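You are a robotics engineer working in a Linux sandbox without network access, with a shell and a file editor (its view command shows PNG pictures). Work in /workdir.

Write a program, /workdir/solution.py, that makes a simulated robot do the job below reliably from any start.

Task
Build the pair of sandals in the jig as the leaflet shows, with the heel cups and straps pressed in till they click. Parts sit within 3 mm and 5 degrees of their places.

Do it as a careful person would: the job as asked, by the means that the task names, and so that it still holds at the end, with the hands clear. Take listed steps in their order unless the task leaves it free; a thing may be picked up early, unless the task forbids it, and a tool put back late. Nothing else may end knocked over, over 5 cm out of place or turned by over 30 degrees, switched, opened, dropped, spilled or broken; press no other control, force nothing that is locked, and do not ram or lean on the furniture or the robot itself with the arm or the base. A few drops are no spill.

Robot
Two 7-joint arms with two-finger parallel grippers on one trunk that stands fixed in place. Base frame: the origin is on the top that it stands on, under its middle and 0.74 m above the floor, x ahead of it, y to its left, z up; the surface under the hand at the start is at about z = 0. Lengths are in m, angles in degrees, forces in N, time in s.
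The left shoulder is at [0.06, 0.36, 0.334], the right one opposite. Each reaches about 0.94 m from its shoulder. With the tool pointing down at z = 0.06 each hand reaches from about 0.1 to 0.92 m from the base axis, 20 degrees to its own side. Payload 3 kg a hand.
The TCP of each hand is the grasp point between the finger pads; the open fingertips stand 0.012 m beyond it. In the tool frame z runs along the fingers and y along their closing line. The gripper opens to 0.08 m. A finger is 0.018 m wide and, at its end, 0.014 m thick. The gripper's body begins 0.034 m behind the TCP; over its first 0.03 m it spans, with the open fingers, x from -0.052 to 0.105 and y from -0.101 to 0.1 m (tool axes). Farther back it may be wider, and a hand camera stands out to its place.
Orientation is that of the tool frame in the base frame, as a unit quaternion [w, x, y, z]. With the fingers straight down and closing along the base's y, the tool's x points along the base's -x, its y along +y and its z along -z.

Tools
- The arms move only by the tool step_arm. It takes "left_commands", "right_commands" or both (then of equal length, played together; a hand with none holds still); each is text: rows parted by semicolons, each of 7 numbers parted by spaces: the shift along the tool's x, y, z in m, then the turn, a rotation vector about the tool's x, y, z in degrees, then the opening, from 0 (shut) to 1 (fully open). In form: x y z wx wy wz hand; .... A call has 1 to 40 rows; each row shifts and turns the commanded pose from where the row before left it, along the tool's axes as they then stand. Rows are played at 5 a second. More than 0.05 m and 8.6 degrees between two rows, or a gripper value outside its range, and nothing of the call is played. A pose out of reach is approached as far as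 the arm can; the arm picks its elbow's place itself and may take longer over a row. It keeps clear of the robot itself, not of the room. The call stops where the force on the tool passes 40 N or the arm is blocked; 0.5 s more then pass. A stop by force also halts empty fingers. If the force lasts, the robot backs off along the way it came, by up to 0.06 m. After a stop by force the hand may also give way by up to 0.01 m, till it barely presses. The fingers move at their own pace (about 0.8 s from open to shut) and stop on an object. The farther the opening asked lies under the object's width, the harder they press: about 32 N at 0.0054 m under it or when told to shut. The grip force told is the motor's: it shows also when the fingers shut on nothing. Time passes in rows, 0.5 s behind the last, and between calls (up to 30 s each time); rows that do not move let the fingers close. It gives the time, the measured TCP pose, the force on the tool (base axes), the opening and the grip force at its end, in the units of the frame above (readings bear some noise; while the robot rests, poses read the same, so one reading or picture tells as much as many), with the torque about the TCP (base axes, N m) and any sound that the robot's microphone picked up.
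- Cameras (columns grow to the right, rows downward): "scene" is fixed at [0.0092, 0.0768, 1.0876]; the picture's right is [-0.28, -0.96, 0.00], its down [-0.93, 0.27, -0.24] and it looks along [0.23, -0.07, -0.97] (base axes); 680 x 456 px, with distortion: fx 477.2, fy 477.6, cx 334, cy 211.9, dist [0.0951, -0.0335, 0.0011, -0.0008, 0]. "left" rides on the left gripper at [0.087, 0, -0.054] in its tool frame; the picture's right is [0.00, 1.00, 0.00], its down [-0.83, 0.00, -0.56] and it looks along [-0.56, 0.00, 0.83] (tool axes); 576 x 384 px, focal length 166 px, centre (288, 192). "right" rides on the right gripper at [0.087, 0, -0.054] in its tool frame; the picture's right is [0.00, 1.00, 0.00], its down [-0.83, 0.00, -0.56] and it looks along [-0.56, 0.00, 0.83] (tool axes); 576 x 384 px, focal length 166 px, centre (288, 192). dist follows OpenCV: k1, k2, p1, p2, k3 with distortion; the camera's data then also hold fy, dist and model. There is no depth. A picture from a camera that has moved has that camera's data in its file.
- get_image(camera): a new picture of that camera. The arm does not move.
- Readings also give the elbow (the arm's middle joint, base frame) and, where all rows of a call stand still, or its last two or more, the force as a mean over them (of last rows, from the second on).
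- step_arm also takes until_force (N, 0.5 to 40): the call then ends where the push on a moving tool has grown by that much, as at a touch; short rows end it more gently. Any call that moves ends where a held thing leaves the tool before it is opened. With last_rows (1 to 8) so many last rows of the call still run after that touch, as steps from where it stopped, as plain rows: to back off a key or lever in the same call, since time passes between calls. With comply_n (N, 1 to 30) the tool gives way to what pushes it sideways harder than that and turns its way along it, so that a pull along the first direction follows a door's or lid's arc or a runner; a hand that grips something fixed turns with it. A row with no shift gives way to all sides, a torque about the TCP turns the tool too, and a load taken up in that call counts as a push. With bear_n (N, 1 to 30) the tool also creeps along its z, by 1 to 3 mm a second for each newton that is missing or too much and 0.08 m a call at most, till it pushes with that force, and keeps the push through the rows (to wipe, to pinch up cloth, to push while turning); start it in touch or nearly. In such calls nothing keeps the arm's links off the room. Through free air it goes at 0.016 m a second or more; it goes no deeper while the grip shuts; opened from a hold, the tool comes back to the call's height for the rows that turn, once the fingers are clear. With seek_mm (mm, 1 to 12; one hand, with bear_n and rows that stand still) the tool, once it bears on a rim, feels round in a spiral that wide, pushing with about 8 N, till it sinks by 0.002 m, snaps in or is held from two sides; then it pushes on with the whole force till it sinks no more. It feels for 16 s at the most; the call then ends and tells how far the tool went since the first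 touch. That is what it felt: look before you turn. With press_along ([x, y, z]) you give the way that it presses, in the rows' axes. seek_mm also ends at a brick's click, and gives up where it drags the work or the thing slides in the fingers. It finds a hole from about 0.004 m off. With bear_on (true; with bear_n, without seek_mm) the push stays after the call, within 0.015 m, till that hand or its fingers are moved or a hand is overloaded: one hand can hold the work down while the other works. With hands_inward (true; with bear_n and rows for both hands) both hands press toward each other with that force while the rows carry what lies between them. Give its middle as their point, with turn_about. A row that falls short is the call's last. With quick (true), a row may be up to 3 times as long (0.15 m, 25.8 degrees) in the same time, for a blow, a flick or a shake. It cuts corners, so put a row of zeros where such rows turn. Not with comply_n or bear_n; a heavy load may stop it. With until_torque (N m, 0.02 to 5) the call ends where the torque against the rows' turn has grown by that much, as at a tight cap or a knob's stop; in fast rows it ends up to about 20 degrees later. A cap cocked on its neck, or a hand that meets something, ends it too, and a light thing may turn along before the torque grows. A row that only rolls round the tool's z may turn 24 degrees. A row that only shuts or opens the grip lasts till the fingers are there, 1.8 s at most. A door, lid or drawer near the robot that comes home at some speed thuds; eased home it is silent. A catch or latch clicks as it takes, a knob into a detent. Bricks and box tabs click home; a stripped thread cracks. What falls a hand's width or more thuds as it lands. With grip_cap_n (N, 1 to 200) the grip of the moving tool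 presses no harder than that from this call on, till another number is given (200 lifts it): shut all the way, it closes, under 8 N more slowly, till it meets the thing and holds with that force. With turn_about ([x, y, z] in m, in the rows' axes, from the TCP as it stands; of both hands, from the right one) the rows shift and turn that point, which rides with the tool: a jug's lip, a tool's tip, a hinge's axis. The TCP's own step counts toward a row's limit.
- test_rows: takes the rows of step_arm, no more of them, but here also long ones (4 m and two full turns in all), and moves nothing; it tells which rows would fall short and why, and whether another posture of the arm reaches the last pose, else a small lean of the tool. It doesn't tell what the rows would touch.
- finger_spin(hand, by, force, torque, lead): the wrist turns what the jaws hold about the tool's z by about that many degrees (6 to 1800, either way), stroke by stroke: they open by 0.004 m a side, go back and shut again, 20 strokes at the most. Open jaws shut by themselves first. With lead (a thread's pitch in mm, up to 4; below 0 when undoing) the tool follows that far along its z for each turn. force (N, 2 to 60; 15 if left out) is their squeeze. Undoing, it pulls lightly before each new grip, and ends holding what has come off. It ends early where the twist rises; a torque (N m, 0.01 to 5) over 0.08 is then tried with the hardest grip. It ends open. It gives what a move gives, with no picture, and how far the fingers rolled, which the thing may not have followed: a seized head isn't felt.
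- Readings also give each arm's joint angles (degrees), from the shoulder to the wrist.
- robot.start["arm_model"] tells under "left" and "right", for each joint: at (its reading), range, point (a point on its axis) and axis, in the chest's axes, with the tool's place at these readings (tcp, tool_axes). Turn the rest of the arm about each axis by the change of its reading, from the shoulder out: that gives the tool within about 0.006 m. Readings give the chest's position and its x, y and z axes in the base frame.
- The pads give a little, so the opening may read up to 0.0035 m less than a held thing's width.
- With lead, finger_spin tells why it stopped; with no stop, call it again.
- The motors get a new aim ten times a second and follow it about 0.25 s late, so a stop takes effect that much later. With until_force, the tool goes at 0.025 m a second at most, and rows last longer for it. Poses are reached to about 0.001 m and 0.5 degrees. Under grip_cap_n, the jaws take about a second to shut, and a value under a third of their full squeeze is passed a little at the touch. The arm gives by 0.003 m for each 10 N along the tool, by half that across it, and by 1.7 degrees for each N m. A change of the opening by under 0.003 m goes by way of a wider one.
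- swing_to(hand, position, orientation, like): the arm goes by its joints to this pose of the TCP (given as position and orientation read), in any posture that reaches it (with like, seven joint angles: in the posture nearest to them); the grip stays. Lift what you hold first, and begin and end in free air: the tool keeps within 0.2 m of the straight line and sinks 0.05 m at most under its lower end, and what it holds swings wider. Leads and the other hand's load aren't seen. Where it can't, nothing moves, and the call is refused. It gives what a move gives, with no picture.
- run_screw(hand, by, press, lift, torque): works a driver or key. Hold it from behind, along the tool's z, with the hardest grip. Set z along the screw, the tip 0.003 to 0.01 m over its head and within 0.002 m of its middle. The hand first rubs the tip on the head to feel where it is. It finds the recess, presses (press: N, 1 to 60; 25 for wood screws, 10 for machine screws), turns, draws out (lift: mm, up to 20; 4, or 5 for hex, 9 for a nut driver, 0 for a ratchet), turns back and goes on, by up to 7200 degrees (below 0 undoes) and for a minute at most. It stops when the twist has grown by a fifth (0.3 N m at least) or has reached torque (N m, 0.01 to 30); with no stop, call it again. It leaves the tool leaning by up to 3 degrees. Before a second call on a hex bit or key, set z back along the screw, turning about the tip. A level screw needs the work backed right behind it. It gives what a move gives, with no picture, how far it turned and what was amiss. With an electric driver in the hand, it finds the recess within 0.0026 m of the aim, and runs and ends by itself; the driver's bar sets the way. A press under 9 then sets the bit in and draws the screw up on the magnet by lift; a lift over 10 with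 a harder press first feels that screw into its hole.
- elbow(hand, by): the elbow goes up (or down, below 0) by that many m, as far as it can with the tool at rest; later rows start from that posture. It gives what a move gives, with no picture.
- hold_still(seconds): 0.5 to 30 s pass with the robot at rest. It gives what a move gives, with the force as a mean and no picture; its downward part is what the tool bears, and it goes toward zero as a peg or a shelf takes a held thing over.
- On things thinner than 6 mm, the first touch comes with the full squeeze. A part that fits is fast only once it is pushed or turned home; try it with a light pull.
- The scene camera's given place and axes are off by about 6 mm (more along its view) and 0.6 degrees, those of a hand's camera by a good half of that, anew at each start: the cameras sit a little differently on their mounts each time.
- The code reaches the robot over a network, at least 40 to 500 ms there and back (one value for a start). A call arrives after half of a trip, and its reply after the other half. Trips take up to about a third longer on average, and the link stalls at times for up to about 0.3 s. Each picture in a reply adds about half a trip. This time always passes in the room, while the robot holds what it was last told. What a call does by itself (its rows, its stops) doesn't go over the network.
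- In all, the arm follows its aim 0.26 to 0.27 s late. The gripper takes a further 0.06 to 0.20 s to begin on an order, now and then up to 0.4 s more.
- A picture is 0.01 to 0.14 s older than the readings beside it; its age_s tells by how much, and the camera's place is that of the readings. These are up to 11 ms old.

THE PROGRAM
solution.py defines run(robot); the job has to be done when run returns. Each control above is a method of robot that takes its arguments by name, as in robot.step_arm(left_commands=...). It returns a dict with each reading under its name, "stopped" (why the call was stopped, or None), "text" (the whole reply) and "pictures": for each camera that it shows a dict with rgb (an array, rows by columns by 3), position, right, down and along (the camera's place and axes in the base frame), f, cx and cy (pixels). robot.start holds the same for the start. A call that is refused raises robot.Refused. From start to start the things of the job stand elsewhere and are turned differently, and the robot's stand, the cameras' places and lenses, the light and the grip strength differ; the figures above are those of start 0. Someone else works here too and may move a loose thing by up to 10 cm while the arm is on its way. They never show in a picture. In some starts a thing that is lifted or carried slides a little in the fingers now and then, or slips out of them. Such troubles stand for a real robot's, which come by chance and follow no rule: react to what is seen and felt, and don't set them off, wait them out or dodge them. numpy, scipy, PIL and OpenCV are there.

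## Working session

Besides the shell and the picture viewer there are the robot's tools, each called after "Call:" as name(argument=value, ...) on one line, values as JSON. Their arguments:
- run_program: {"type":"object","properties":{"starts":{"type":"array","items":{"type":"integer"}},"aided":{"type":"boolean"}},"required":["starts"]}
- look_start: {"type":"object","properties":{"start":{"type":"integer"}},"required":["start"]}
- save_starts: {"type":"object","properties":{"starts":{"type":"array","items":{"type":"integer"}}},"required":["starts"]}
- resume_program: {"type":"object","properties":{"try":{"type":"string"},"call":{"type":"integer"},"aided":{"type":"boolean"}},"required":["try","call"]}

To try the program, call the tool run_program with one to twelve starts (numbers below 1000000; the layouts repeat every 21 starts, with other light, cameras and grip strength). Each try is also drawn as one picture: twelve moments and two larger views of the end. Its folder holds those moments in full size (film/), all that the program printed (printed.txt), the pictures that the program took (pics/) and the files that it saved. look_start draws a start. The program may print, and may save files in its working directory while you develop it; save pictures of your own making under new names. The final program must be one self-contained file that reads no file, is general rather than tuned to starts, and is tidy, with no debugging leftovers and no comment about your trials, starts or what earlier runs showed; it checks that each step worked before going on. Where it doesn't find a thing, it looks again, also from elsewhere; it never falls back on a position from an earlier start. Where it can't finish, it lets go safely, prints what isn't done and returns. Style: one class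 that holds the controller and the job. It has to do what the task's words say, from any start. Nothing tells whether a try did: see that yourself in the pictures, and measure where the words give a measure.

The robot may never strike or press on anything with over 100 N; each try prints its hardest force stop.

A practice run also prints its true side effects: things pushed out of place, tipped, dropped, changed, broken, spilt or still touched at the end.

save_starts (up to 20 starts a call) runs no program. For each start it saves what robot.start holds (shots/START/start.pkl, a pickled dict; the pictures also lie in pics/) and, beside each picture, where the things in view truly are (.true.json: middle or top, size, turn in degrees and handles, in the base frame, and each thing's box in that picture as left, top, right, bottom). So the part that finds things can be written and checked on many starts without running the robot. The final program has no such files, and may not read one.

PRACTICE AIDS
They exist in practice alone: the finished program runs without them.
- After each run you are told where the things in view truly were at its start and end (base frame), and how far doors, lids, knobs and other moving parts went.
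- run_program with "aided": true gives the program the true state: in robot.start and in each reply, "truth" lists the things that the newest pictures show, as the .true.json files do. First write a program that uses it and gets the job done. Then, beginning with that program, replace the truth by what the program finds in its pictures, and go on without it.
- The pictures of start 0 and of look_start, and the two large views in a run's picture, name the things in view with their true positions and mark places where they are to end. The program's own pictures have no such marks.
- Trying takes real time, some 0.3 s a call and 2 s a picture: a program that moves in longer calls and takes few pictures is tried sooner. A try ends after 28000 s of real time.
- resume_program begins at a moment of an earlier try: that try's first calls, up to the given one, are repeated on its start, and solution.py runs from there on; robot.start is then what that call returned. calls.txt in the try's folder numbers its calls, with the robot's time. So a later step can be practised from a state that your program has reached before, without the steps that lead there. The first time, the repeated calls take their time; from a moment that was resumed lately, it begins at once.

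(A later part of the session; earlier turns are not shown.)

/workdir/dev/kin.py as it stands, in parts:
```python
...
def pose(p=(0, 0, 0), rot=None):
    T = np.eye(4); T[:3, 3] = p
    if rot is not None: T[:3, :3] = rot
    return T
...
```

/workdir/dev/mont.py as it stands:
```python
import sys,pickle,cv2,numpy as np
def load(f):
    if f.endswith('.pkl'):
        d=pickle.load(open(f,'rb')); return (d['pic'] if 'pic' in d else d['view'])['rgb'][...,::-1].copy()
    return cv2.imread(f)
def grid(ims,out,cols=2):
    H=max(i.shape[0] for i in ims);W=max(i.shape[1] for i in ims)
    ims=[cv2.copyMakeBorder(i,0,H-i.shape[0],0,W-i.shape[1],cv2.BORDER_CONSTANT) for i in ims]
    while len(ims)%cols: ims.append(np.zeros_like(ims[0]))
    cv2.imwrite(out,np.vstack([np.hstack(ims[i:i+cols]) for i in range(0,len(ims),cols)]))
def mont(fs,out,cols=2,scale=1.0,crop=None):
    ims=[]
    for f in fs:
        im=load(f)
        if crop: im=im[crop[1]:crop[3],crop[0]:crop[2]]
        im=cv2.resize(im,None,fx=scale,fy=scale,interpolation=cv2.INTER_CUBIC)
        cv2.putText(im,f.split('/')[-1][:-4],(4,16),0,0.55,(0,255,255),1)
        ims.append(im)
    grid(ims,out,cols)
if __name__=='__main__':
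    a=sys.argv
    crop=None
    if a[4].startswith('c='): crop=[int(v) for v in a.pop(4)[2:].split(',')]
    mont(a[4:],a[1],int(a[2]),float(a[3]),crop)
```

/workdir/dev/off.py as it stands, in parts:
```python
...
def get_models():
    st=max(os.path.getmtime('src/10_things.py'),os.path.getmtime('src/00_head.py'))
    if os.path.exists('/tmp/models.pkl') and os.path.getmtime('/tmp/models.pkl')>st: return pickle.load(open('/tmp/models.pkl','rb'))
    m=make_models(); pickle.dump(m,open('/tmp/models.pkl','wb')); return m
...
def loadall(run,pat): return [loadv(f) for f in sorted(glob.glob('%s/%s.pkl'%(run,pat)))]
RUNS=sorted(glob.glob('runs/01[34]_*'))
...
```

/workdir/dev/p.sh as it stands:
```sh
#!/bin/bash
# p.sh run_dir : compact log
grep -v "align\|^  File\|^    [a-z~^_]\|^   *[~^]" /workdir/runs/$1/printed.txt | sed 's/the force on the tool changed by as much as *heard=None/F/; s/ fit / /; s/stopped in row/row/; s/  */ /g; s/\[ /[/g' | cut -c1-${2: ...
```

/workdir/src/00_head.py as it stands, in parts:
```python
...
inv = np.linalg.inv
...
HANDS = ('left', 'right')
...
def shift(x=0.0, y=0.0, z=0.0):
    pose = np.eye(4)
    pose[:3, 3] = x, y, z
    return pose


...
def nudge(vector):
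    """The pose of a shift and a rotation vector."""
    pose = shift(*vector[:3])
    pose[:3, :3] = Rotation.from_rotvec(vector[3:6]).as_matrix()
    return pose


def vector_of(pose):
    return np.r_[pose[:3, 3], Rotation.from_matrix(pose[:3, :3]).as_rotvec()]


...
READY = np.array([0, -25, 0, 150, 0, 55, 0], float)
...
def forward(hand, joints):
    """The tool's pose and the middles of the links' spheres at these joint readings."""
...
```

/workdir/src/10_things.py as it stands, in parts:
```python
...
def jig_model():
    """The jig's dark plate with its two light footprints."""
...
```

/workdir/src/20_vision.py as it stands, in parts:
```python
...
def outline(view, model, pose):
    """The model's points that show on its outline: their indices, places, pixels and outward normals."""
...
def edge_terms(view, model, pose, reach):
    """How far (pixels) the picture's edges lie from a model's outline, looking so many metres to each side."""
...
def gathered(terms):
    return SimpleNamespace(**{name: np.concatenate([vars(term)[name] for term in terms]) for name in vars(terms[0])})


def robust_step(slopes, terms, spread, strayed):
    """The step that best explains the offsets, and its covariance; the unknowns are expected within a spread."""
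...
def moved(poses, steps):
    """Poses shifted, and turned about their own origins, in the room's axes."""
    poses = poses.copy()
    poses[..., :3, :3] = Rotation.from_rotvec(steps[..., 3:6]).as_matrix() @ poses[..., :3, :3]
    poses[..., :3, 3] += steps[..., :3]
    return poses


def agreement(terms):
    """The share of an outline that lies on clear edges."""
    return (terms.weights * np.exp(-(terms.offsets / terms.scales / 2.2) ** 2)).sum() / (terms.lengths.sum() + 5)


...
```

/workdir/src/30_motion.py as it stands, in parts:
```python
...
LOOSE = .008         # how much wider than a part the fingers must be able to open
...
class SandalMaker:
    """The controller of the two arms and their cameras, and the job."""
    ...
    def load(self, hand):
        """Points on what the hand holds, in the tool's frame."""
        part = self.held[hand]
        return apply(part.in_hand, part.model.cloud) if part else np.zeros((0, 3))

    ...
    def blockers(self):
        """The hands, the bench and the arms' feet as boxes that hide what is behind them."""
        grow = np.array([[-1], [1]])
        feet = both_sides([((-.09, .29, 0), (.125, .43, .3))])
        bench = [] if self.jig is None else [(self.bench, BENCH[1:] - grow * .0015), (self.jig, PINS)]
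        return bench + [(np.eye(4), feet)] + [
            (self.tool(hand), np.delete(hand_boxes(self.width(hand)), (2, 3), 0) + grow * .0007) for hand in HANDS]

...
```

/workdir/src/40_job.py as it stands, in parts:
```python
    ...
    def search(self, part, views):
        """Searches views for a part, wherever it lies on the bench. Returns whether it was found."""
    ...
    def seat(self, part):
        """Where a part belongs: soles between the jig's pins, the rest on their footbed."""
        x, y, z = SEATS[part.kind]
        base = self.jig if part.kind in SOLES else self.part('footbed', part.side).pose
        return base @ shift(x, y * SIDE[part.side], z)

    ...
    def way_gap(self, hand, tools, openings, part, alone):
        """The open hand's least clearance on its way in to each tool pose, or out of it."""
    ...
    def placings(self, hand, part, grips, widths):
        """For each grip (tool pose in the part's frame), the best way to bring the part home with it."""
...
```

```bash
cd /workdir && export OMP_NUM_THREADS=1 OPENBLAS_NUM_THREADS=1; cat > /tmp/a2.py <<'E'
exec(open('dev/off.py').read())
jm=jig_model(); cal=pickle.load(open('/tmp/cal.pkl','rb'))
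def calib(views, model, jig, zs, fs, ks=1e-6):
    mounts={h:np.eye(4) for h in HANDS}; lens={h:np.zeros(2) for h in HANDS}
    spread = np.r_[.02, .02, zs, zs/2, zs/2, .1, np.tile([.003, .003, .005] + [.006] * 3+[fs,ks], 2)]
    strayed = np.zeros(22)
    for v in views: v.pose=v.given; v.f0=getattr(v,'f0',v.focal); v.focal=v.f0; v.bend=np.zeros(2)
    for reach in np.repeat(np.geomspace(.009, .001, 6), 2):
        terms = [edge_terms(view, model, jig, reach) for view in views]
        ex=[]
        for v in views:
            _,p,px,n,_=outline(v,model,jig); d=px-v.centre; r=(d*n).sum(1); ex.append(np.c_[r,r*(d**2).sum(1)/v.focal**2])
        slopes = np.vstack([np.hstack([term.by_pose] + [np.c_[term.by_camera,e] * (view.hand == hand) for hand in HANDS]) for view, term,e in zip(views, terms,ex)])
        step, _ = robust_step(slopes, gathered(terms), spread, strayed)
        jig, strayed = moved(jig, step), strayed + step
        for hand, part in zip(HANDS, step[6:].reshape(2, 8)): mounts[hand]=mounts[hand] @ nudge(part); lens[hand]=lens[hand]+part[6:]
        for view in views:
            view.pose = view.given @ mounts[view.hand]; view.focal=view.f0*(1+lens[view.hand][0])
    t=gathered(terms); w=t.weights*(np.abs(t.offsets)<1)
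    return jig, mounts, lens, agreement(t), np.sqrt((w*t.offsets**2).sum()/w.sum())
for run in RUNS:
    c=loadall(run,'cal_*'); far=loadall(run,'far_*')
    for v in c+far: v.blockers=v.blockers[-2:]
    j=cal[run][0]; truth=shift(round(j[0,3],3),round(j[1,3],2)-.0002,0)
    print(run,len(c),len(far))
    for name,vs,zs,fs in (('free',c,.002,1e-6),('z0',c,1e-5,1e-6),('z0+f',c,1e-5,.01),('far',c+far,.002,1e-6),('far z0',c+far,1e-5,1e-6),('far z0 f',c+far,1e-5,.01),('far f',c+far,.002,.01)):
        jig,m,l,sc,rms=calib(vs,jm,truth,zs,fs)
        print('  %-8s %.3f %.3f'%(name,sc,rms),vector_of(inv(truth)@jig)*1e3,*[np.r_[vector_of(m[h]),l[h][0]].round(4)*1e3 for h in HANDS],flush=True)
E
python3 /tmp/a2.py
```

```text
runs/013_start19 10 6
  free     0.858 0.295 [-0.25  0.87 -0.94  1.28  0.89  1.21] [-2.9 -1.3  5.6 -2.1  1.  -0.5 -0. ] [-2.5  3.1 -5.6 -3.2 -2.1 -0.8 -0. ]
  z0       0.779 0.376 [-0.27  0.78 -0.01  0.    0.    3.34] [-2.9 -0.8  5.  -2.2  0.2 -2.9 -0. ] [-2.3  4.  -6.3 -0.5 -2.  -1.2 -0. ]
  z0+f     0.795 0.368 [-0.18  0.81 -0.01  0.    0.    0.39] [-2.9 -0.7  5.7 -1.2  0.  -0.6 -5.7] [ -1.8   3.4  -4.7  -2.9  -4.9  -0.5 -11. ]
  far      0.842 0.319 [-0.28  0.87 -0.92  0.49  0.3  -0.82] [-2.4 -1.5  5.5 -3.3 -2.  -0.   0. ] [-2.3  3.3 -5.7 -2.5 -3.5  0.9 -0. ]
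  far z0   0.782 0.372 [-0.29  0.77 -0.01 -0.    0.   -0.15] [-2.5 -0.7  4.9 -1.9 -2.5 -0.5 -0. ] [-2.   3.8 -6.4 -1.3 -3.9  1.4 -0. ]
  far z0 f 0.799 0.362 [-0.2   0.81 -0.01  0.    0.    0.04] [-2.8 -0.7  5.7 -1.3 -0.8 -0.7 -5.5] [-2.1  3.7 -5.  -1.1 -3.9  0.5 -8.5]
  far f    0.845 0.312 [-0.21  0.83 -0.88  0.48  0.46 -0.45] [-2.4 -1.5  5.5 -3.3 -2.  -0.2 -0. ] [-2.3  3.3 -5.1 -2.2 -3.4  0.4 -3.9]
runs/013_start6 10 6
  free     0.861 0.282 [ 0.4  -0.11 -0.79  0.15 -0.36 -0.48] [ 4.7 -1.1  6.8 -1.1 -0.2  0.8  0. ] [ 1.6 -0.1 -4.7 -5.4 -0.2 -1.1 -0. ]
  z0       0.815 0.321 [ 0.91 -0.39 -0.01  0.   -0.    0.97] [ 4.1 -0.3  6.4 -0.4  0.9 -0.3 -0. ] [ 0.9  0.  -5.5 -6.7  1.  -2.  -0. ]
  z0+f     0.835 0.315 [ 0.78 -0.32 -0.01  0.   -0.   -0.98] [ 4.3 -0.2  6.9  0.6  0.4  1.2 -3.9] [  0.8   0.7  -2.1  -3.1   1.2  -0.1 -19.6]
  far      0.860 0.288 [ 0.52 -0.19 -0.68  0.67 -0.49 -0.41] [ 4.2 -1.1  6.7 -1.7  2.1  1.3  0. ] [ 1.3 -0.1 -4.9 -5.4  0.4 -0.8 -0. ]
  far z0   0.828 0.313 [ 0.86 -0.4  -0.01  0.   -0.   -0.43] [ 3.9 -0.4  6.3 -1.   1.6  1.1 -0. ] [ 0.8  0.3 -5.5 -5.4  0.9  0.1 -0. ]
  far z0 f 0.834 0.313 [ 0.87 -0.34 -0.01  0.   -0.   -0.27] [ 3.9 -0.3  6.6 -0.5  2.1  1.  -1.8] [ 0.9  0.6 -4.  -3.7  0.6 -0.2 -7.6]
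  far f    0.864 0.280 [ 0.51 -0.17 -0.66  0.09 -1.04 -0.39] [ 4.3 -1.2  6.2 -2.5  1.3  1.4  2.8] [ 1.4  0.3 -3.7 -3.8  0.2 -1.  -6.3]
runs/013_start9 10 6
  free     0.874 0.286 [-0.09 -0.29 -0.97 -0.74  0.26 -0.76] [ 2.5 -1.9 -1.   0.5 -4.8  2.6  0. ] [ 0.1  3.2  7.2 -0.7  1.6  3.2 -0. ]
  z0       0.828 0.324 [-0.   -0.44 -0.01  0.   -0.    1.03] [ 1.9 -1.2 -1.7  0.4 -3.   1.3 -0. ] [ 0.3  3.7  6.2 -0.8  0.5  1.4 -0. ]
  z0+f     0.834 0.323 [-0.03 -0.44 -0.01  0.   -0.    0.55] [ 1.9 -1.2 -1.4  0.7 -2.8  1.7 -2.2] [-0.   3.6  7.3 -0.8  1.8  1.9 -6.8]
  far      0.873 0.284 [-0.09 -0.29 -0.99 -0.48  0.63 -0.87] [ 2.3 -1.9 -1.   0.7 -4.   3.2 -0. ] [-0.1  3.5  7.3  0.7  2.6  3.5 -0. ]
  far z0   0.835 0.321 [-0.05 -0.44 -0.01  0.    0.   -0.27] [ 1.8 -1.1 -1.7  0.9 -2.7  2.4 -0. ] [-0.3  4.2  6.4  1.9  2.7  3.3 -0. ]
  far z0 f 0.837 0.320 [-0.06 -0.45 -0.01 -0.    0.   -1.09] [ 2.  -1.  -1.3  1.7 -3.4  2.8 -2.9] [-0.2  4.2  6.9  2.2  2.1  3.4 -2.8]
  far f    0.873 0.282 [-0.1  -0.29 -0.98 -0.56  0.62 -0.98] [ 2.3 -1.9 -1.   0.8 -4.   3.2 -0.4] [-0.1  3.5  7.4  0.8  2.5  3.5 -0.6]
runs/014_start0 10 6
  free     0.832 0.322 [ 0.12 -0.47 -0.98 -0.94  0.04 -1.59] [  1.6   2.7   2.9 -11.2   1.9  -0.3   0. ] [-1.2 -3.2  2.6 -5.9  3.2  8.4 -0. ]
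  z0       0.773 0.371 [ 0.31 -0.43 -0.01  0.    0.    0.56] [  1.3   3.5   2.3 -10.2   4.6  -0.9  -0. ] [-1.4 -2.8  1.8 -7.6  4.5  7.4 -0. ]
  z0+f     0.781 0.368 [ 0.29 -0.44 -0.01  0.   -0.   -0.32] [  1.4   3.5   2.8 -10.2   3.5  -0.5  -3.8] [-1.3 -2.6  3.3 -6.3  3.9  8.  -9.5]
  far      0.833 0.320 [ 0.09 -0.52 -0.93 -0.32 -0.08 -1.16] [  1.3   3.    3.  -10.    3.3   0.8   0. ] [-1.3 -3.2  2.4 -6.2  3.7  7.5 -0. ]
  far z0   0.784 0.363 [ 0.32 -0.47 -0.01  0.   -0.   -1.68] [ 1.5  3.6  2.3 -9.6  3.   1.  -0. ] [-1.4 -2.5  1.7 -5.   3.7  9.  -0. ]
  far z0 f 0.791 0.357 [ 0.34 -0.43 -0.01 -0.   -0.   -1.44] [ 1.4  3.7  2.7 -9.2  3.5  0.9 -2.2] [-1.  -2.6  3.2 -5.2  2.3  8.7 -8.9]
  far f    0.833 0.313 [ 0.13 -0.52 -0.93 -0.3  -0.1  -1.6 ] [  1.4   2.9   2.6 -10.5   2.8   0.8   2.3] [-1.1 -3.1  3.4 -5.6  2.8  7.5 -5.8]
runs/014_start13 10 6
  free     0.819 0.349 [-0.02  0.   -1.2   0.85  0.23  0.88] [ 2.4 -1.9  2.7 -6.2 -1.1  2.7  0. ] [ 1.6  1.8  4.5  0.3 -4.5 -0.9  0. ]
  z0       0.766 0.416 [ 0.1   0.18 -0.    0.    0.    3.97] [ 2.3 -0.7  1.9 -5.2  0.3 -0.7  0. ] [ 1.4  2.3  3.5 -0.4 -3.1 -2.8 -0. ]
  z0+f     0.780 0.403 [ 0.21  0.17 -0.    0.    0.    3.74] [ 2.2 -0.8  1.2 -5.9  0.3 -0.2  4.4] [  0.7   3.1   6.7   4.6  -0.2  -2.3 -19. ]
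  far      0.822 0.350 [ 0.03  0.03 -1.02  0.59  0.34  1.05] [ 2.1 -1.3  2.8 -4.4  0.4  2.8  0. ] [ 1.3  2.   4.4  0.3 -3.6  0.1  0. ]
  far z0   0.784 0.395 [ 0.1   0.04 -0.01  0.    0.    1.6 ] [ 2.1 -0.4  2.1 -3.6  0.2  1.4  0. ] [ 1.2  2.6  3.7  1.  -3.7  0.8 -0. ]
  far z0 f 0.789 0.394 [ 0.14  0.07 -0.01  0.    0.    0.61] [ 2.3 -0.6  1.2 -4.7 -0.8  1.6  5.2] [  1.2   3.1   5.9   4.9  -3.9   1.5 -13.6]
  far f    0.828 0.335 [ 0.04  0.04 -1.02  0.76  0.28  0.25] [ 2.4 -1.6  1.4 -6.4 -1.1  3.3  7.8] [ 1.4  2.   4.6  0.7 -3.8  0.5 -1.2]
runs/014_start17 10 6
  free     0.854 0.306 [ 0.32 -0.14 -0.54  0.25  1.29  6.46] [-1.  -4.   1.3 -1.8  3.6 -3.3 -0. ] [ -1.1  -2.3  -0.9  -1.7  -0.6 -11.7  -0. ]
  z0       0.829 0.328 [ 0.36 -0.03 -0.01  0.    0.    6.86] [-1.3 -3.5  0.8 -1.2  5.  -3.  -0. ] [ -1.3  -1.5  -1.3   0.3  -0.  -12.   -0. ]
  z0+f     0.836 0.325 [ 0.36 -0.03 -0.   -0.    0.    7.1 ] [-1.1 -3.5  1.7 -0.8  4.  -3.4 -5.7] [ -1.2  -1.5  -0.4   0.4  -0.5 -12.2  -5.6]
  far      0.838 0.310 [ 0.32 -0.16 -0.47 -0.38  0.77 -0.17] [-0.8 -4.   1.2 -2.4  0.3  3.2 -0. ] [-0.8 -2.3 -1.1 -2.4 -3.6 -7.  -0. ]
  far z0   0.818 0.333 [ 0.43 -0.01 -0.01 -0.    0.   -0.72] [-0.7 -3.6  0.8 -2.2  0.4  3.4 -0. ] [-1.1 -1.8 -1.4 -1.9 -3.  -6.8 -0. ]
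  far z0 f 0.826 0.326 [ 0.38 -0.02 -0.   -0.    0.   -0.51] [-0.8 -3.6  1.3 -1.5  0.8  3.4 -2.8] [-0.7 -1.7 -0.3 -0.8 -4.8 -6.6 -7. ]
  far f    0.840 0.309 [ 0.31 -0.13 -0.37 -0.43  0.54 -0.33] [-0.9 -3.8  1.5 -1.7  0.8  3.3 -2.4] [-0.6 -2.  -0.4 -1.3 -4.6 -6.8 -4.9]
runs/014_start4 10 6
  free     0.883 0.270 [ 0.01 -0.2  -1.18  0.51  0.16  0.02] [ 1.3 -3.5  4.5 -3.6  3.7  1.6 -0. ] [ 4.3 -0.2 -0.5 -9.6 -2.2 -2.6  0. ]
  z0       0.834 0.338 [ 0.37 -0.03 -0.    0.    0.    0.28] [ 1.2 -2.5  3.7 -3.6  3.6  1.2  0. ] [ 4.5  1.3 -1.2 -7.4 -2.5 -2.7 -0. ]
  z0+f     0.838 0.339 [ 0.3  -0.04 -0.    0.    0.    0.24] [ 1.2 -2.5  3.7 -3.5  3.6  1.2 -0.2] [ 4.4  1.3 -0.6 -6.8 -2.  -2.7 -4.3]
  far      0.859 0.295 [ 0.02 -0.13 -0.93  0.52 -0.07 -2.25] [ 1.2 -3.3  4.2 -4.1  3.6  3.9 -0. ] [ 4.6  0.2 -0.6 -8.8 -3.7 -1.1 -0. ]
  far z0   0.836 0.336 [ 0.22 -0.01 -0.    0.    0.   -0.79] [ 1.2 -2.4  3.6 -3.2  3.8  1.8 -0. ] [ 4.9  1.3 -1.2 -7.1 -4.4 -2.2 -0. ]
  far z0 f 0.840 0.327 [ 0.12 -0.03 -0.    0.   -0.   -0.88] [ 1.1 -2.2  4.5 -1.8  4.6  1.6 -4.7] [ 4.7  1.4 -0.6 -6.2 -3.6 -2.  -4.3]
  far f    0.858 0.291 [ 0.03 -0.14 -0.92  0.53 -0.03 -2.22] [ 1.1 -3.1  4.8 -2.8  4.   4.1 -3.7] [ 4.6  0.2 -0.5 -8.7 -3.6 -1.  -1. ]
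```

```bash
cd /workdir && export OMP_NUM_THREADS=1 OPENBLAS_NUM_THREADS=1; cat > dev/sub.py <<'E'
import re
T='/workdir/src/10_things.py';V='/workdir/src/20_vision.py';M='/workdir/src/30_motion.py';J='/workdir/src/40_job.py';H='/workdir/src/00_head.py';L='/workdir/dev/log.py'
def sub(f,a,b,n=1):
    s=open(f).read(); assert s.count(a)>=1,(f,a)
    if n==1: assert s.count(a)==1,(f,a,s.count(a))
    open(f,'w').write(s.replace(a,b))
def swap(f,name,new):
    """replace a whole def (method or function)"""
    s=open(f).read(); m=re.search(r'^( *)def %s\('%name,s,re.M); assert m,name
    ind=m.group(1); e=re.search(r'\n\n+(?=%s\S|\Z)'%(' {0,%d}'%len(ind)),s[m.start():])
    # skip blank lines inside the body
    pos=m.start(); 
    for e in re.finditer(r'\n\n+(?= {0,%d}\S)|\n*\Z'%len(ind),s[pos:]): break
    open(f,'w').write(s[:pos]+new.strip('\n')+s[pos+e.start():])
E
cat >> dev/off.py <<'E'
def load_state(f):
    global make_models
    ms=get_models(); mm=make_models; make_models=lambda: ms
    s=SandalMaker(SimpleNamespace(start=pickle.load(open('shots/0/start.pkl','rb')))); make_models=mm
    keep=pickle.load(open(f,'rb'))
    for p,k in zip(s.parts,keep.pop('parts')):
        k.pop('failures'); vars(p).update(k)
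    r=keep.pop('readings',None); vars(s).update(keep)
    if r: s.state.update(r)
    else:
        for h in HANDS: put(s,h,READY)
    s.note=lambda *a,**k: print(*a)
    return s
def put(s,h,q):
    t=forward(h,q)[0]; x,y,z,w=Rotation.from_matrix(t[:3,:3]).as_quat()
    s.state.update({h+'_joint angles':list(q),h+'_position':list(t[:3,3]),h+'_orientation':[w,x,y,z]}); s.aim[h]=t
E
python3 - <<'E'
exec(open('dev/off.py').read())
s=load_state('runs/016_start8/state_339.pkl')
p=s.part('cushion','left'); g=p.model.grasps
print(vector_of(inv(s.jig)@p.pose)*1e3, p.pose[:3,2], g.widths[:2],g.openings[:2])
t=p.pose@g.tools
print(s.way_gap('left',t,g.openings,p,True)*1e3)
print(s.placings('left',p,g.tools,g.widths).costs)
for e in (0,.003,.006): print(s.way_gap('left',shift(z=e)@s.seat(p)@g.tools,g.widths+LOOSE,p,True)*1e3)
E
dev/p.sh 016_start8 | grep -v "^ c[0-9]" | sed -n 4,200p | grep -v "^touch" | cut -c1-140 | sed -n '1,18p;40,75p'
```

```text
[-117.03  155.41   19.32  727.85  129.87 2691.42] [ 0.5  -0.    0.86] [0.03 0.03] [0.04 0.04]
[-2.93 -2.93 -2.11 -2.11 -7.01 -7.01 -4.87 -4.87 -5.43 -5.43 -6.16 -6.16 -6.14 -6.14 -5.52 -5.52 -2.73 -2.73]
[46.68 46.68 46.68 46.68 46.68 46.68 46.68 46.68 46.68 46.68 46.68 46.68 46.68 46.68 46.68 46.68 46.68 46.68]
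[-2.5 -2.5 -2.5 -2.5 -2.5 -2.5 -2.5 -2.5 -2.5 -2.5 -2.5 -2.5 -2.5 -2.5 -2.5 -2.5 -2.5 -2.5]
[ 0.5   0.5   0.5   0.5  -1.24 -1.24 -1.49 -1.49  0.5   0.5   0.5   0.5  -1.87 -1.87 -1.84 -1.84  0.5   0.5 ]
[ 3.5   3.5   3.5   3.5  -1.25 -1.25 -1.5  -1.5   3.5   3.5   3.5   3.5  -1.88 -1.88 -1.85 -1.85  3.5   3.5 ]
 112 c58 f001 left outsole 0.8129 doubt 0.6154 moved 551.1 [45. 375.6 16.8 2.1 0.4 0.1]
 112 c58 f002 right outsole 0.8662 doubt 0.2922 moved 565.6 [45.2 -376.6 15.8 1.3 0.3 -0.1]
 112 c58 f003 left midsole 0.8715 doubt 0.227 moved 446 [44.8 180.6 16.9 -0.2 0.1 -0. ]
 112 c58 f004 right midsole 0.882 doubt 0.2981 moved 454.6 [45. -181.1 16.6 0.3 -0.1 -0.1]
 112 c58 f005 left footbed 0.8489 doubt 0.2121 moved 491.7 [44.8 278.2 16.8 0.1 0. -0. ]
 112 c58 f006 right footbed 0.8451 doubt 0.2643 moved 503.3 [45. -278.6 16.4 0.5 -0. -0. ]
 112 c58 f007 left cushion 0.6493 doubt 2.778 moved 296.2 [-117. 154.6 19.3 41.7 7.4 154.2]
 112 c58 f008 right cushion 0.6112 doubt 2.729 moved 306.5 [-113.4 -154.9 20.1 -23.6 -26.3 91.6]
 112 c58 f009 left instep strap 0.7791 doubt 0.543 moved 258.5 [-177.5 -136.5 18.2 1.3 1.9 -130.5]
 112 c58 f010 right instep strap 0.7704 doubt 0.4179 moved 278.2 [-202.2 209.6 10.9 107.9 -32.2 108.5]
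 112 c58 f011 left toe strap 0.7572 doubt 0.8497 moved 516.6 [-124.4 436.3 18.1 0.4 0.5 92.7]
 112 c58 f012 right toe strap 0.6656 doubt 1.04 moved 575 [-125.1 -474.2 17.3 -1. 0.5 118.4]
 112 c58 f013 left heel cup 0.7526 doubt 0.4676 moved 209.3 [-199. -0.4 17.6 0.3 0.5 -167.7]
 112 c58 f014 right heel cup 0.7736 doubt 0.3485 moved 352.8 [-178.5 -278.9 17.7 0.7 0.3 19.9]
==== left outsole from call 85
 182 c85 pick plan left 0 73.9 onward 48.43 width 0.05003 tool z [-0.0074 0.0372 -0.9993]
 188 c89 f015 left outsole 0.9033 doubt 0.3885 moved 2.356 [45.8 375.5 16. 0.4 -0. -0.1]
 193 c92 gripped left 0.0516 0.05003 [-0.0003 -0.0004 0.0003 0.0014 -0.0011 -0.0029] [-0.3, 0.1, -0.2]
 292 c156 lowered row 8 (left hand): 22.28 [0.4, 0.4, -1.0] 
 295 c157 lowered row 9 (left hand): 9.778 [-1.2, 0.9, 0.0] 
 296 c158 lowered row 4 (left hand): 9.591 [-0.6, 0.3, 1.2] 
 303 c164 f028 left outsole 0.8617 doubt 0.2915 moved 14.09 [3. 53.1 61.9 -0.1 -6.9 0.2]
 303 c164 jig check 0.7608 doubt 0.1499 [0.5638 0.2686 0.0027 -0.0098 -0.0024 3.7684]
 306 c167 f029 left outsole 0.8366 doubt 0.291 moved 0.362 [-0.1 52.5 52.9 0.2 -0.3 -0.1]
 306 c167 jig check 0.7376 doubt 0.1576 [0.0234 0.0099 0.0021 -0.0073 -0.0057 -0.1369]
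 311 c168 lowered None 3.206 [0.4, 0.4, -1.1] 
 315 c172 f030 left outsole 0.8126 doubt 0.4059 moved 3.014 [0.4 51.9 20.3 -0.2 -0. -0.7]
The left outsole is in place.
==== right outsole from call 172
 315 c172 pick plan right 0 80.52 onward 48.86 width 0.05003 tool z [-0.0058 0.0233 -0.9997]
 327 c179 f031 right outsole 0.9012 doubt 0.3575 moved 1.149 [43.1 -377.2 15.9 0.7 0. -0.4]
 333 c182 gripped right 0.0515 0.05003 [0.0002 -0.0002 -0.0001 -0.0026 -0.0016 0.0035] [-0.5, 0.1, 0.0]
 337 c185 f032 right outsole 0.8158 doubt 0.3406 moved 3.495 [44.5 -378.9 80.4 -0.4 0.1 -1.5]
 351 c194 f033 right outsole 0.6928 doubt 0.3054 moved 1.872 [-1.8 -52.1 67.7 -0.6 0. 0.1]
 351 c194 jig check 0.8136 doubt 0.2192 [-0.14 -1.3343 -0.0006 -0.0068 -0.0037 -4.8898]
 354 c197 f034 right outsole 0.7244 doubt 0.3167 moved 0.6666 [-0. -52.9 53.2 0.1 0.1 -0.1]
 354 c197 jig check 0.7198 doubt 0.3467 [-0.2408 0.3742 -0.0005 -0.0064 -0.0011 1.595 ]
 356 c200 f035 right outsole 0.7159 doubt 0.3005 moved 0.5103 [0.1 -52.4 52.8 -0.1 0.1 -0.1]
 356 c200 jig check 0.7021 doubt 0.3353 [-0.1217 -0.141 0.0001 -0.0039 0.0001 0.5599]
 360 c201 lowered row 9 (right hand): 19.42 [-0.2, 0.1, -0.7] 
 362 c202 lowered None 5.817 [-0.5, 1.4, -0.1] 
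 365 c206 f036 right outsole 0.7605 doubt 0.3609 moved 4.126 [0.5 -51.9 20.6 -0.8 -0.1 -0.3]
The right outsole is in place.
==== left midsole from call 206
 365 c206 pick plan right 0 44.98 onward 23.13 width 0.05003 tool z [-0.0025 -0.0038 -1. ]
 379 c214 f037 left midsole 0.9401 doubt 0.2596 moved 1.325 [46.7 180.6 17.2 0.1 0.1 -0.2]
 385 c217 gripped right 0.0508 0.05003 [0.0005 -0. 0.0001 -0.002 0.0004 -0.0012] [-0.8, -0.7, 0.0]
 389 c220 f038 left midsole 0.7548 doubt 0.287 moved 5.551 [48.6 181.7 80.6 0.2 0.2 2.5]
 399 c228 f039 left midsole 0.7755 doubt 0.3291 moved 1.134 [0. 52.7 68.4 -0.5 -0.2 0.5]
 399 c228 jig check 0.8118 doubt 0.2041 [0.2136 0.6842 0.0003 -0.0001 0.0033 -1.4342]
 402 c231 f040 left midsole 0.7571 doubt 0.3296 moved 1.21 [-0.2 52.4 52.6 0. -0.2 0.1]
 402 c231 jig check 0.7791 doubt 0.228 [0.1266 0.4446 -0. 0.003 0.0048 -0.3207]
 404 c234 f041 left midsole 0.7182 doubt 0.364 moved 0.8235 [0.8 52.8 53.7 -0.4 -0.3 0.1]
 404 c234 jig check 0.7341 doubt 0.2307 [0.0746 -0.098 0. 0.0019 0.0041 -0.5589]
```

```bash
cd /workdir && dev/p.sh 016_start8 | grep -v "^ c[0-9]" | grep -v "^touch" | cut -c1-120 | sed -n '22,43p;79,130p'; python3 dev/mont.py v/a.png 2 0.8 runs/016_start8/f007.jpg runs/016_start8/f008.jpg runs/016_start8/f01[789].jpg runs/016_start8/f02[0-2].jpg
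```

```text
 198 c95 f016 left outsole 0.8556 doubt 0.3438 moved 2.872 [46.1 376.5 81.9 0.4 -0. 1.3]
 208 c102 f017 left outsole 0.6927 doubt 0.4155 moved 4.733 [-0.7 54.9 68.7 -2.4 0.2 1.7]
 208 c102 jig check 0.6026 doubt 0.1867 [-0.3259 1.6074 0.0012 0.0044 -0.0012 0.8036]
 210 c105 f018 left outsole 0.7566 doubt 0.4169 moved 1.749 [0.3 52. 53. 0.5 -0.2 -0.5]
 210 c105 jig check 0.6754 doubt 0.207 [0.4706 -0.4085 0.0034 -0.0166 0.0026 1.6876]
 213 c108 f019 left outsole 0.7359 doubt 0.4159 moved 1.191 [-0. 53. 52.8 -0.1 0. 0.3]
 213 c108 jig check 0.6422 doubt 0.1973 [-0.0417 -0.6547 0.0018 -0.001 -0.0011 1.934 ]
 217 c110 lowered row 6 (left hand): 24.98 [0.7, 0.9, -0.2] 
 219 c111 lowered None 6.571 [-0.3, 1.9, 0.4] 
 223 c115 f020 left outsole 0.6715 doubt 0.5067 moved 4.533 [0.3 52.3 22.1 -2.2 1. 0.7]
 223 c115 pick plan left 2 116.4 onward 33.4 width 0.05003 tool z [-0.017 -0.039 -0.9991]
 233 c120 f021 left outsole 0.9126 doubt 0.3828 moved 3.581 [1. 52.4 20.5 -0.9 0.1 0.1]
 240 c124 gripped left 0.0515 0.05003 [0.0006 -0.0009 -0.001 0.0022 -0.0004 0.0079] [-0.6, -1.5, 0.2]
 244 c127 f022 left outsole 0.3215 doubt 1.125 moved 9.898 [4.5 53.5 89.3 -1. 2.4 2.7]
 253 c133 f023 left outsole 0.3276 doubt 0.5414 moved 14.05 [6.8 55.4 85.1 1.7 1.9 6.9]
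 261 c137 f024 left outsole 0.3482 doubt 0.4911 moved 11.44 [5.7 53.9 83.8 0.1 4.4 4.8]
 269 c141 f025 left outsole 0.7978 doubt 0.6528 moved 18.15 [-0.7 52.3 81.8 -3.4 9.5 2.7]
 286 c152 f026 left outsole 0.7505 doubt 0.3129 moved 1.599 [-0.4 53.5 68. -1.1 0.6 0. ]
 286 c152 jig check 0.7695 doubt 0.1765 [-0.354 -0.4065 -0.0003 0.0092 0.0017 -2.3729]
 289 c155 f027 left outsole 0.7547 doubt 0.3095 moved 0.5836 [0.3 52.4 52.9 -0.1 0.1 0.1]
 289 c155 jig check 0.7423 doubt 0.2226 [0.117 0.1274 -0.001 0.0092 -0.0012 0.6767]
 292 c156 lowered row 8 (left hand): 22.28 [0.4, 0.4, -1.0] 
 410 c236 lowered row 12 (right hand) 6.438 [-0.6, -1.2, -0.8] 
 412 c237 lowered row 4 (right hand): 3.398 [1.2, -0.7, 1.9] 
 413 c238 lowered None 3.213 [1.5, -2.3, 6.9] 
 417 c242 f042 left midsole 0.8647 doubt 0.2737 moved 1.647 [0.2 52.7 27.2 0.1 0.1 -0.1]
The left midsole is in place.
==== right midsole from call 242
 417 c242 pick plan right 0 35.93 onward 21.83 width 0.05003 tool z [0.0006 0.0048 -1. ]
 427 c248 f043 right midsole 0.9296 doubt 0.2625 moved 1.055 [45.1 -181.8 16.9 0.1 0.1 -0.1]
 433 c251 gripped right 0.051 0.05003 [0.0003 -0.0003 0.0003 -0.0029 -0.002 -0.0012] [0.1, 0.2, -0.9]
 437 c254 f044 right midsole 0.8726 doubt 0.2962 moved 4.228 [47.3 -183.2 82. -0.1 0.1 -1.7]
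 448 c262 f045 right midsole 0.6968 doubt 0.304 moved 0.9075 [-0.7 -52.8 67.9 0.1 -0. -0.1]
 448 c262 jig check 0.7321 doubt 0.2802 [-0.3168 -1.0192 0.0004 0.0024 0.0026 0.3573]
 450 c265 f046 right midsole 0.8031 doubt 0.2747 moved 0.3732 [0.6 -52.5 53. 0.1 0.1 -0.2]
 450 c265 jig check 0.7802 doubt 0.4549 [0.0174 -0.2116 -0.0001 0.0005 -0.0004 -0.5916]
 452 c268 f047 right midsole 0.7847 doubt 0.2835 moved 0.2891 [0.4 -52.2 53.1 0.2 0. -0.1]
 452 c268 jig check 0.7611 doubt 0.4584 [-0.0351 0.0392 -0.0001 0.0003 -0.0003 0.3268]
 457 c269 lowered row 13 (right hand) 4.172 [-0.1, 0.2, 0.2] 
 458 c270 lowered row 3 (right hand): 4.165 [-0.1, 0.1, 1.1] 
 460 c271 lowered row 3 (right hand): 4.209 [-1.3, -1.5, 1.7] 
 464 c275 f048 right midsole 0.8909 doubt 0.2442 moved 2.112 [0.1 -52.9 27.2 0.2 0.1 -0. ]
The right midsole is in place.
==== left footbed from call 275
 464 c275 pick plan right 0 53.24 onward 23.45 width 0.05003 tool z [-0.0008 0.0015 -1. ]
 478 c283 f049 left footbed 0.8627 doubt 0.2652 moved 1.439 [46.6 278.5 16.7 -0. 0. -0.1]
 484 c286 gripped right 0.0513 0.05003 [-0.0001 -0.0003 0.0002 0.0021 -0.0011 0.0046] [-0.3, -0.1, 0.3]
 488 c289 f050 left footbed 0.7818 doubt 0.2885 moved 2.884 [47.6 278.7 80.9 -0. 0.1 1.5]
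 494 c295 f051 left footbed 0.779 doubt 0.2474 moved 0.3611 [0. 52.7 68.1 0.2 0.3 0.2]
 494 c295 jig check 0.8582 doubt 0.2741 [0.3144 0.4748 0.0004 -0.0017 0.0025 -0.719 ]
 499 c300 f052 left footbed 0.7859 doubt 0.2409 moved 0.3084 [0.9 52.5 52.5 0.1 0.3 0.2]
 499 c300 jig check 0.9052 doubt 0.4151 [-0.0566 0.0284 -0.0004 0.0005 0.0018 -3.1089]
 501 c303 f053 left footbed 0.7847 doubt 0.2479 moved 0.2252 [-0.4 52.3 52.3 0.1 0.3 -0.1]
 501 c303 jig check 0.9133 doubt 0.3456 [0.0148 0.0772 -0.0003 -0.0006 0.003 1.3507]
 506 c305 lowered row 9 (right hand): 3.942 [0.0, 0.7, 0.6] 
 507 c306 lowered row 3 (right hand): 3.735 [1.1, 0.0, 0.5] 
 509 c307 lowered row 3 (right hand): 3.55 [-0.3, 0.1, 0.2] 
 512 c311 f054 left footbed 0.8057 doubt 0.2845 moved 1.826 [0.5 52.7 36.2 0.1 0.1 0. ]
The left footbed is in place.
==== right footbed from call 311
 512 c311 pick plan right 0 40.06 onward 22.63 width 0.05003 tool z [0.0001 0.0092 -1. ]
 521 c316 f055 right footbed 0.8552 doubt 0.2707 moved 1.033 [45.5 -278.4 16.9 0.1 0. 0.2]
 526 c319 gripped right 0.0507 0.05003 [0.0008 -0.0005 0.0006 -0.0011 -0.0008 -0.0019] [0.1, -0.3, 0.9]
 531 c322 f056 right footbed 0.8329 doubt 0.2659 moved 5.438 [49.1 -281.1 80.7 0. 0.1 -1.9]
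 541 c329 f057 right footbed 0.7005 doubt 0.2328 moved 0.5519 [0.6 -52.8 67.8 -0. -0. -0.4]
 541 c329 jig check 0.9091 doubt 0.1831 [-0.1836 -0.78 -0.0001 0.0005 -0.0011 1.1743]
 544 c332 f058 right footbed 0.7312 doubt 0.2215 moved 0.3887 [0.2 -52.4 53.6 -0.1 -0. 0.1]
 544 c332 jig check 0.8751 doubt 0.1664 [-0.0425 0.1546 -0.0003 0.0012 0.0001 0.0212]
 547 c333 lowered row 8 (right hand): 4.063 [0.1, 0.4, 0.3] 
 548 c334 lowered row 3 (right hand): 4.063 [0.2, 0.2, 0.2] 
 550 c335 lowered row 3 (right hand): 4.057 [0.1, 0.0, 2.1] 
 554 c339 f059 right footbed 0.7803 doubt 0.2552 moved 2.087 [-0. -52.8 36.4 0.5 0.2 -0. ]
The right footbed is in place.
==== left cushion from call 339
```

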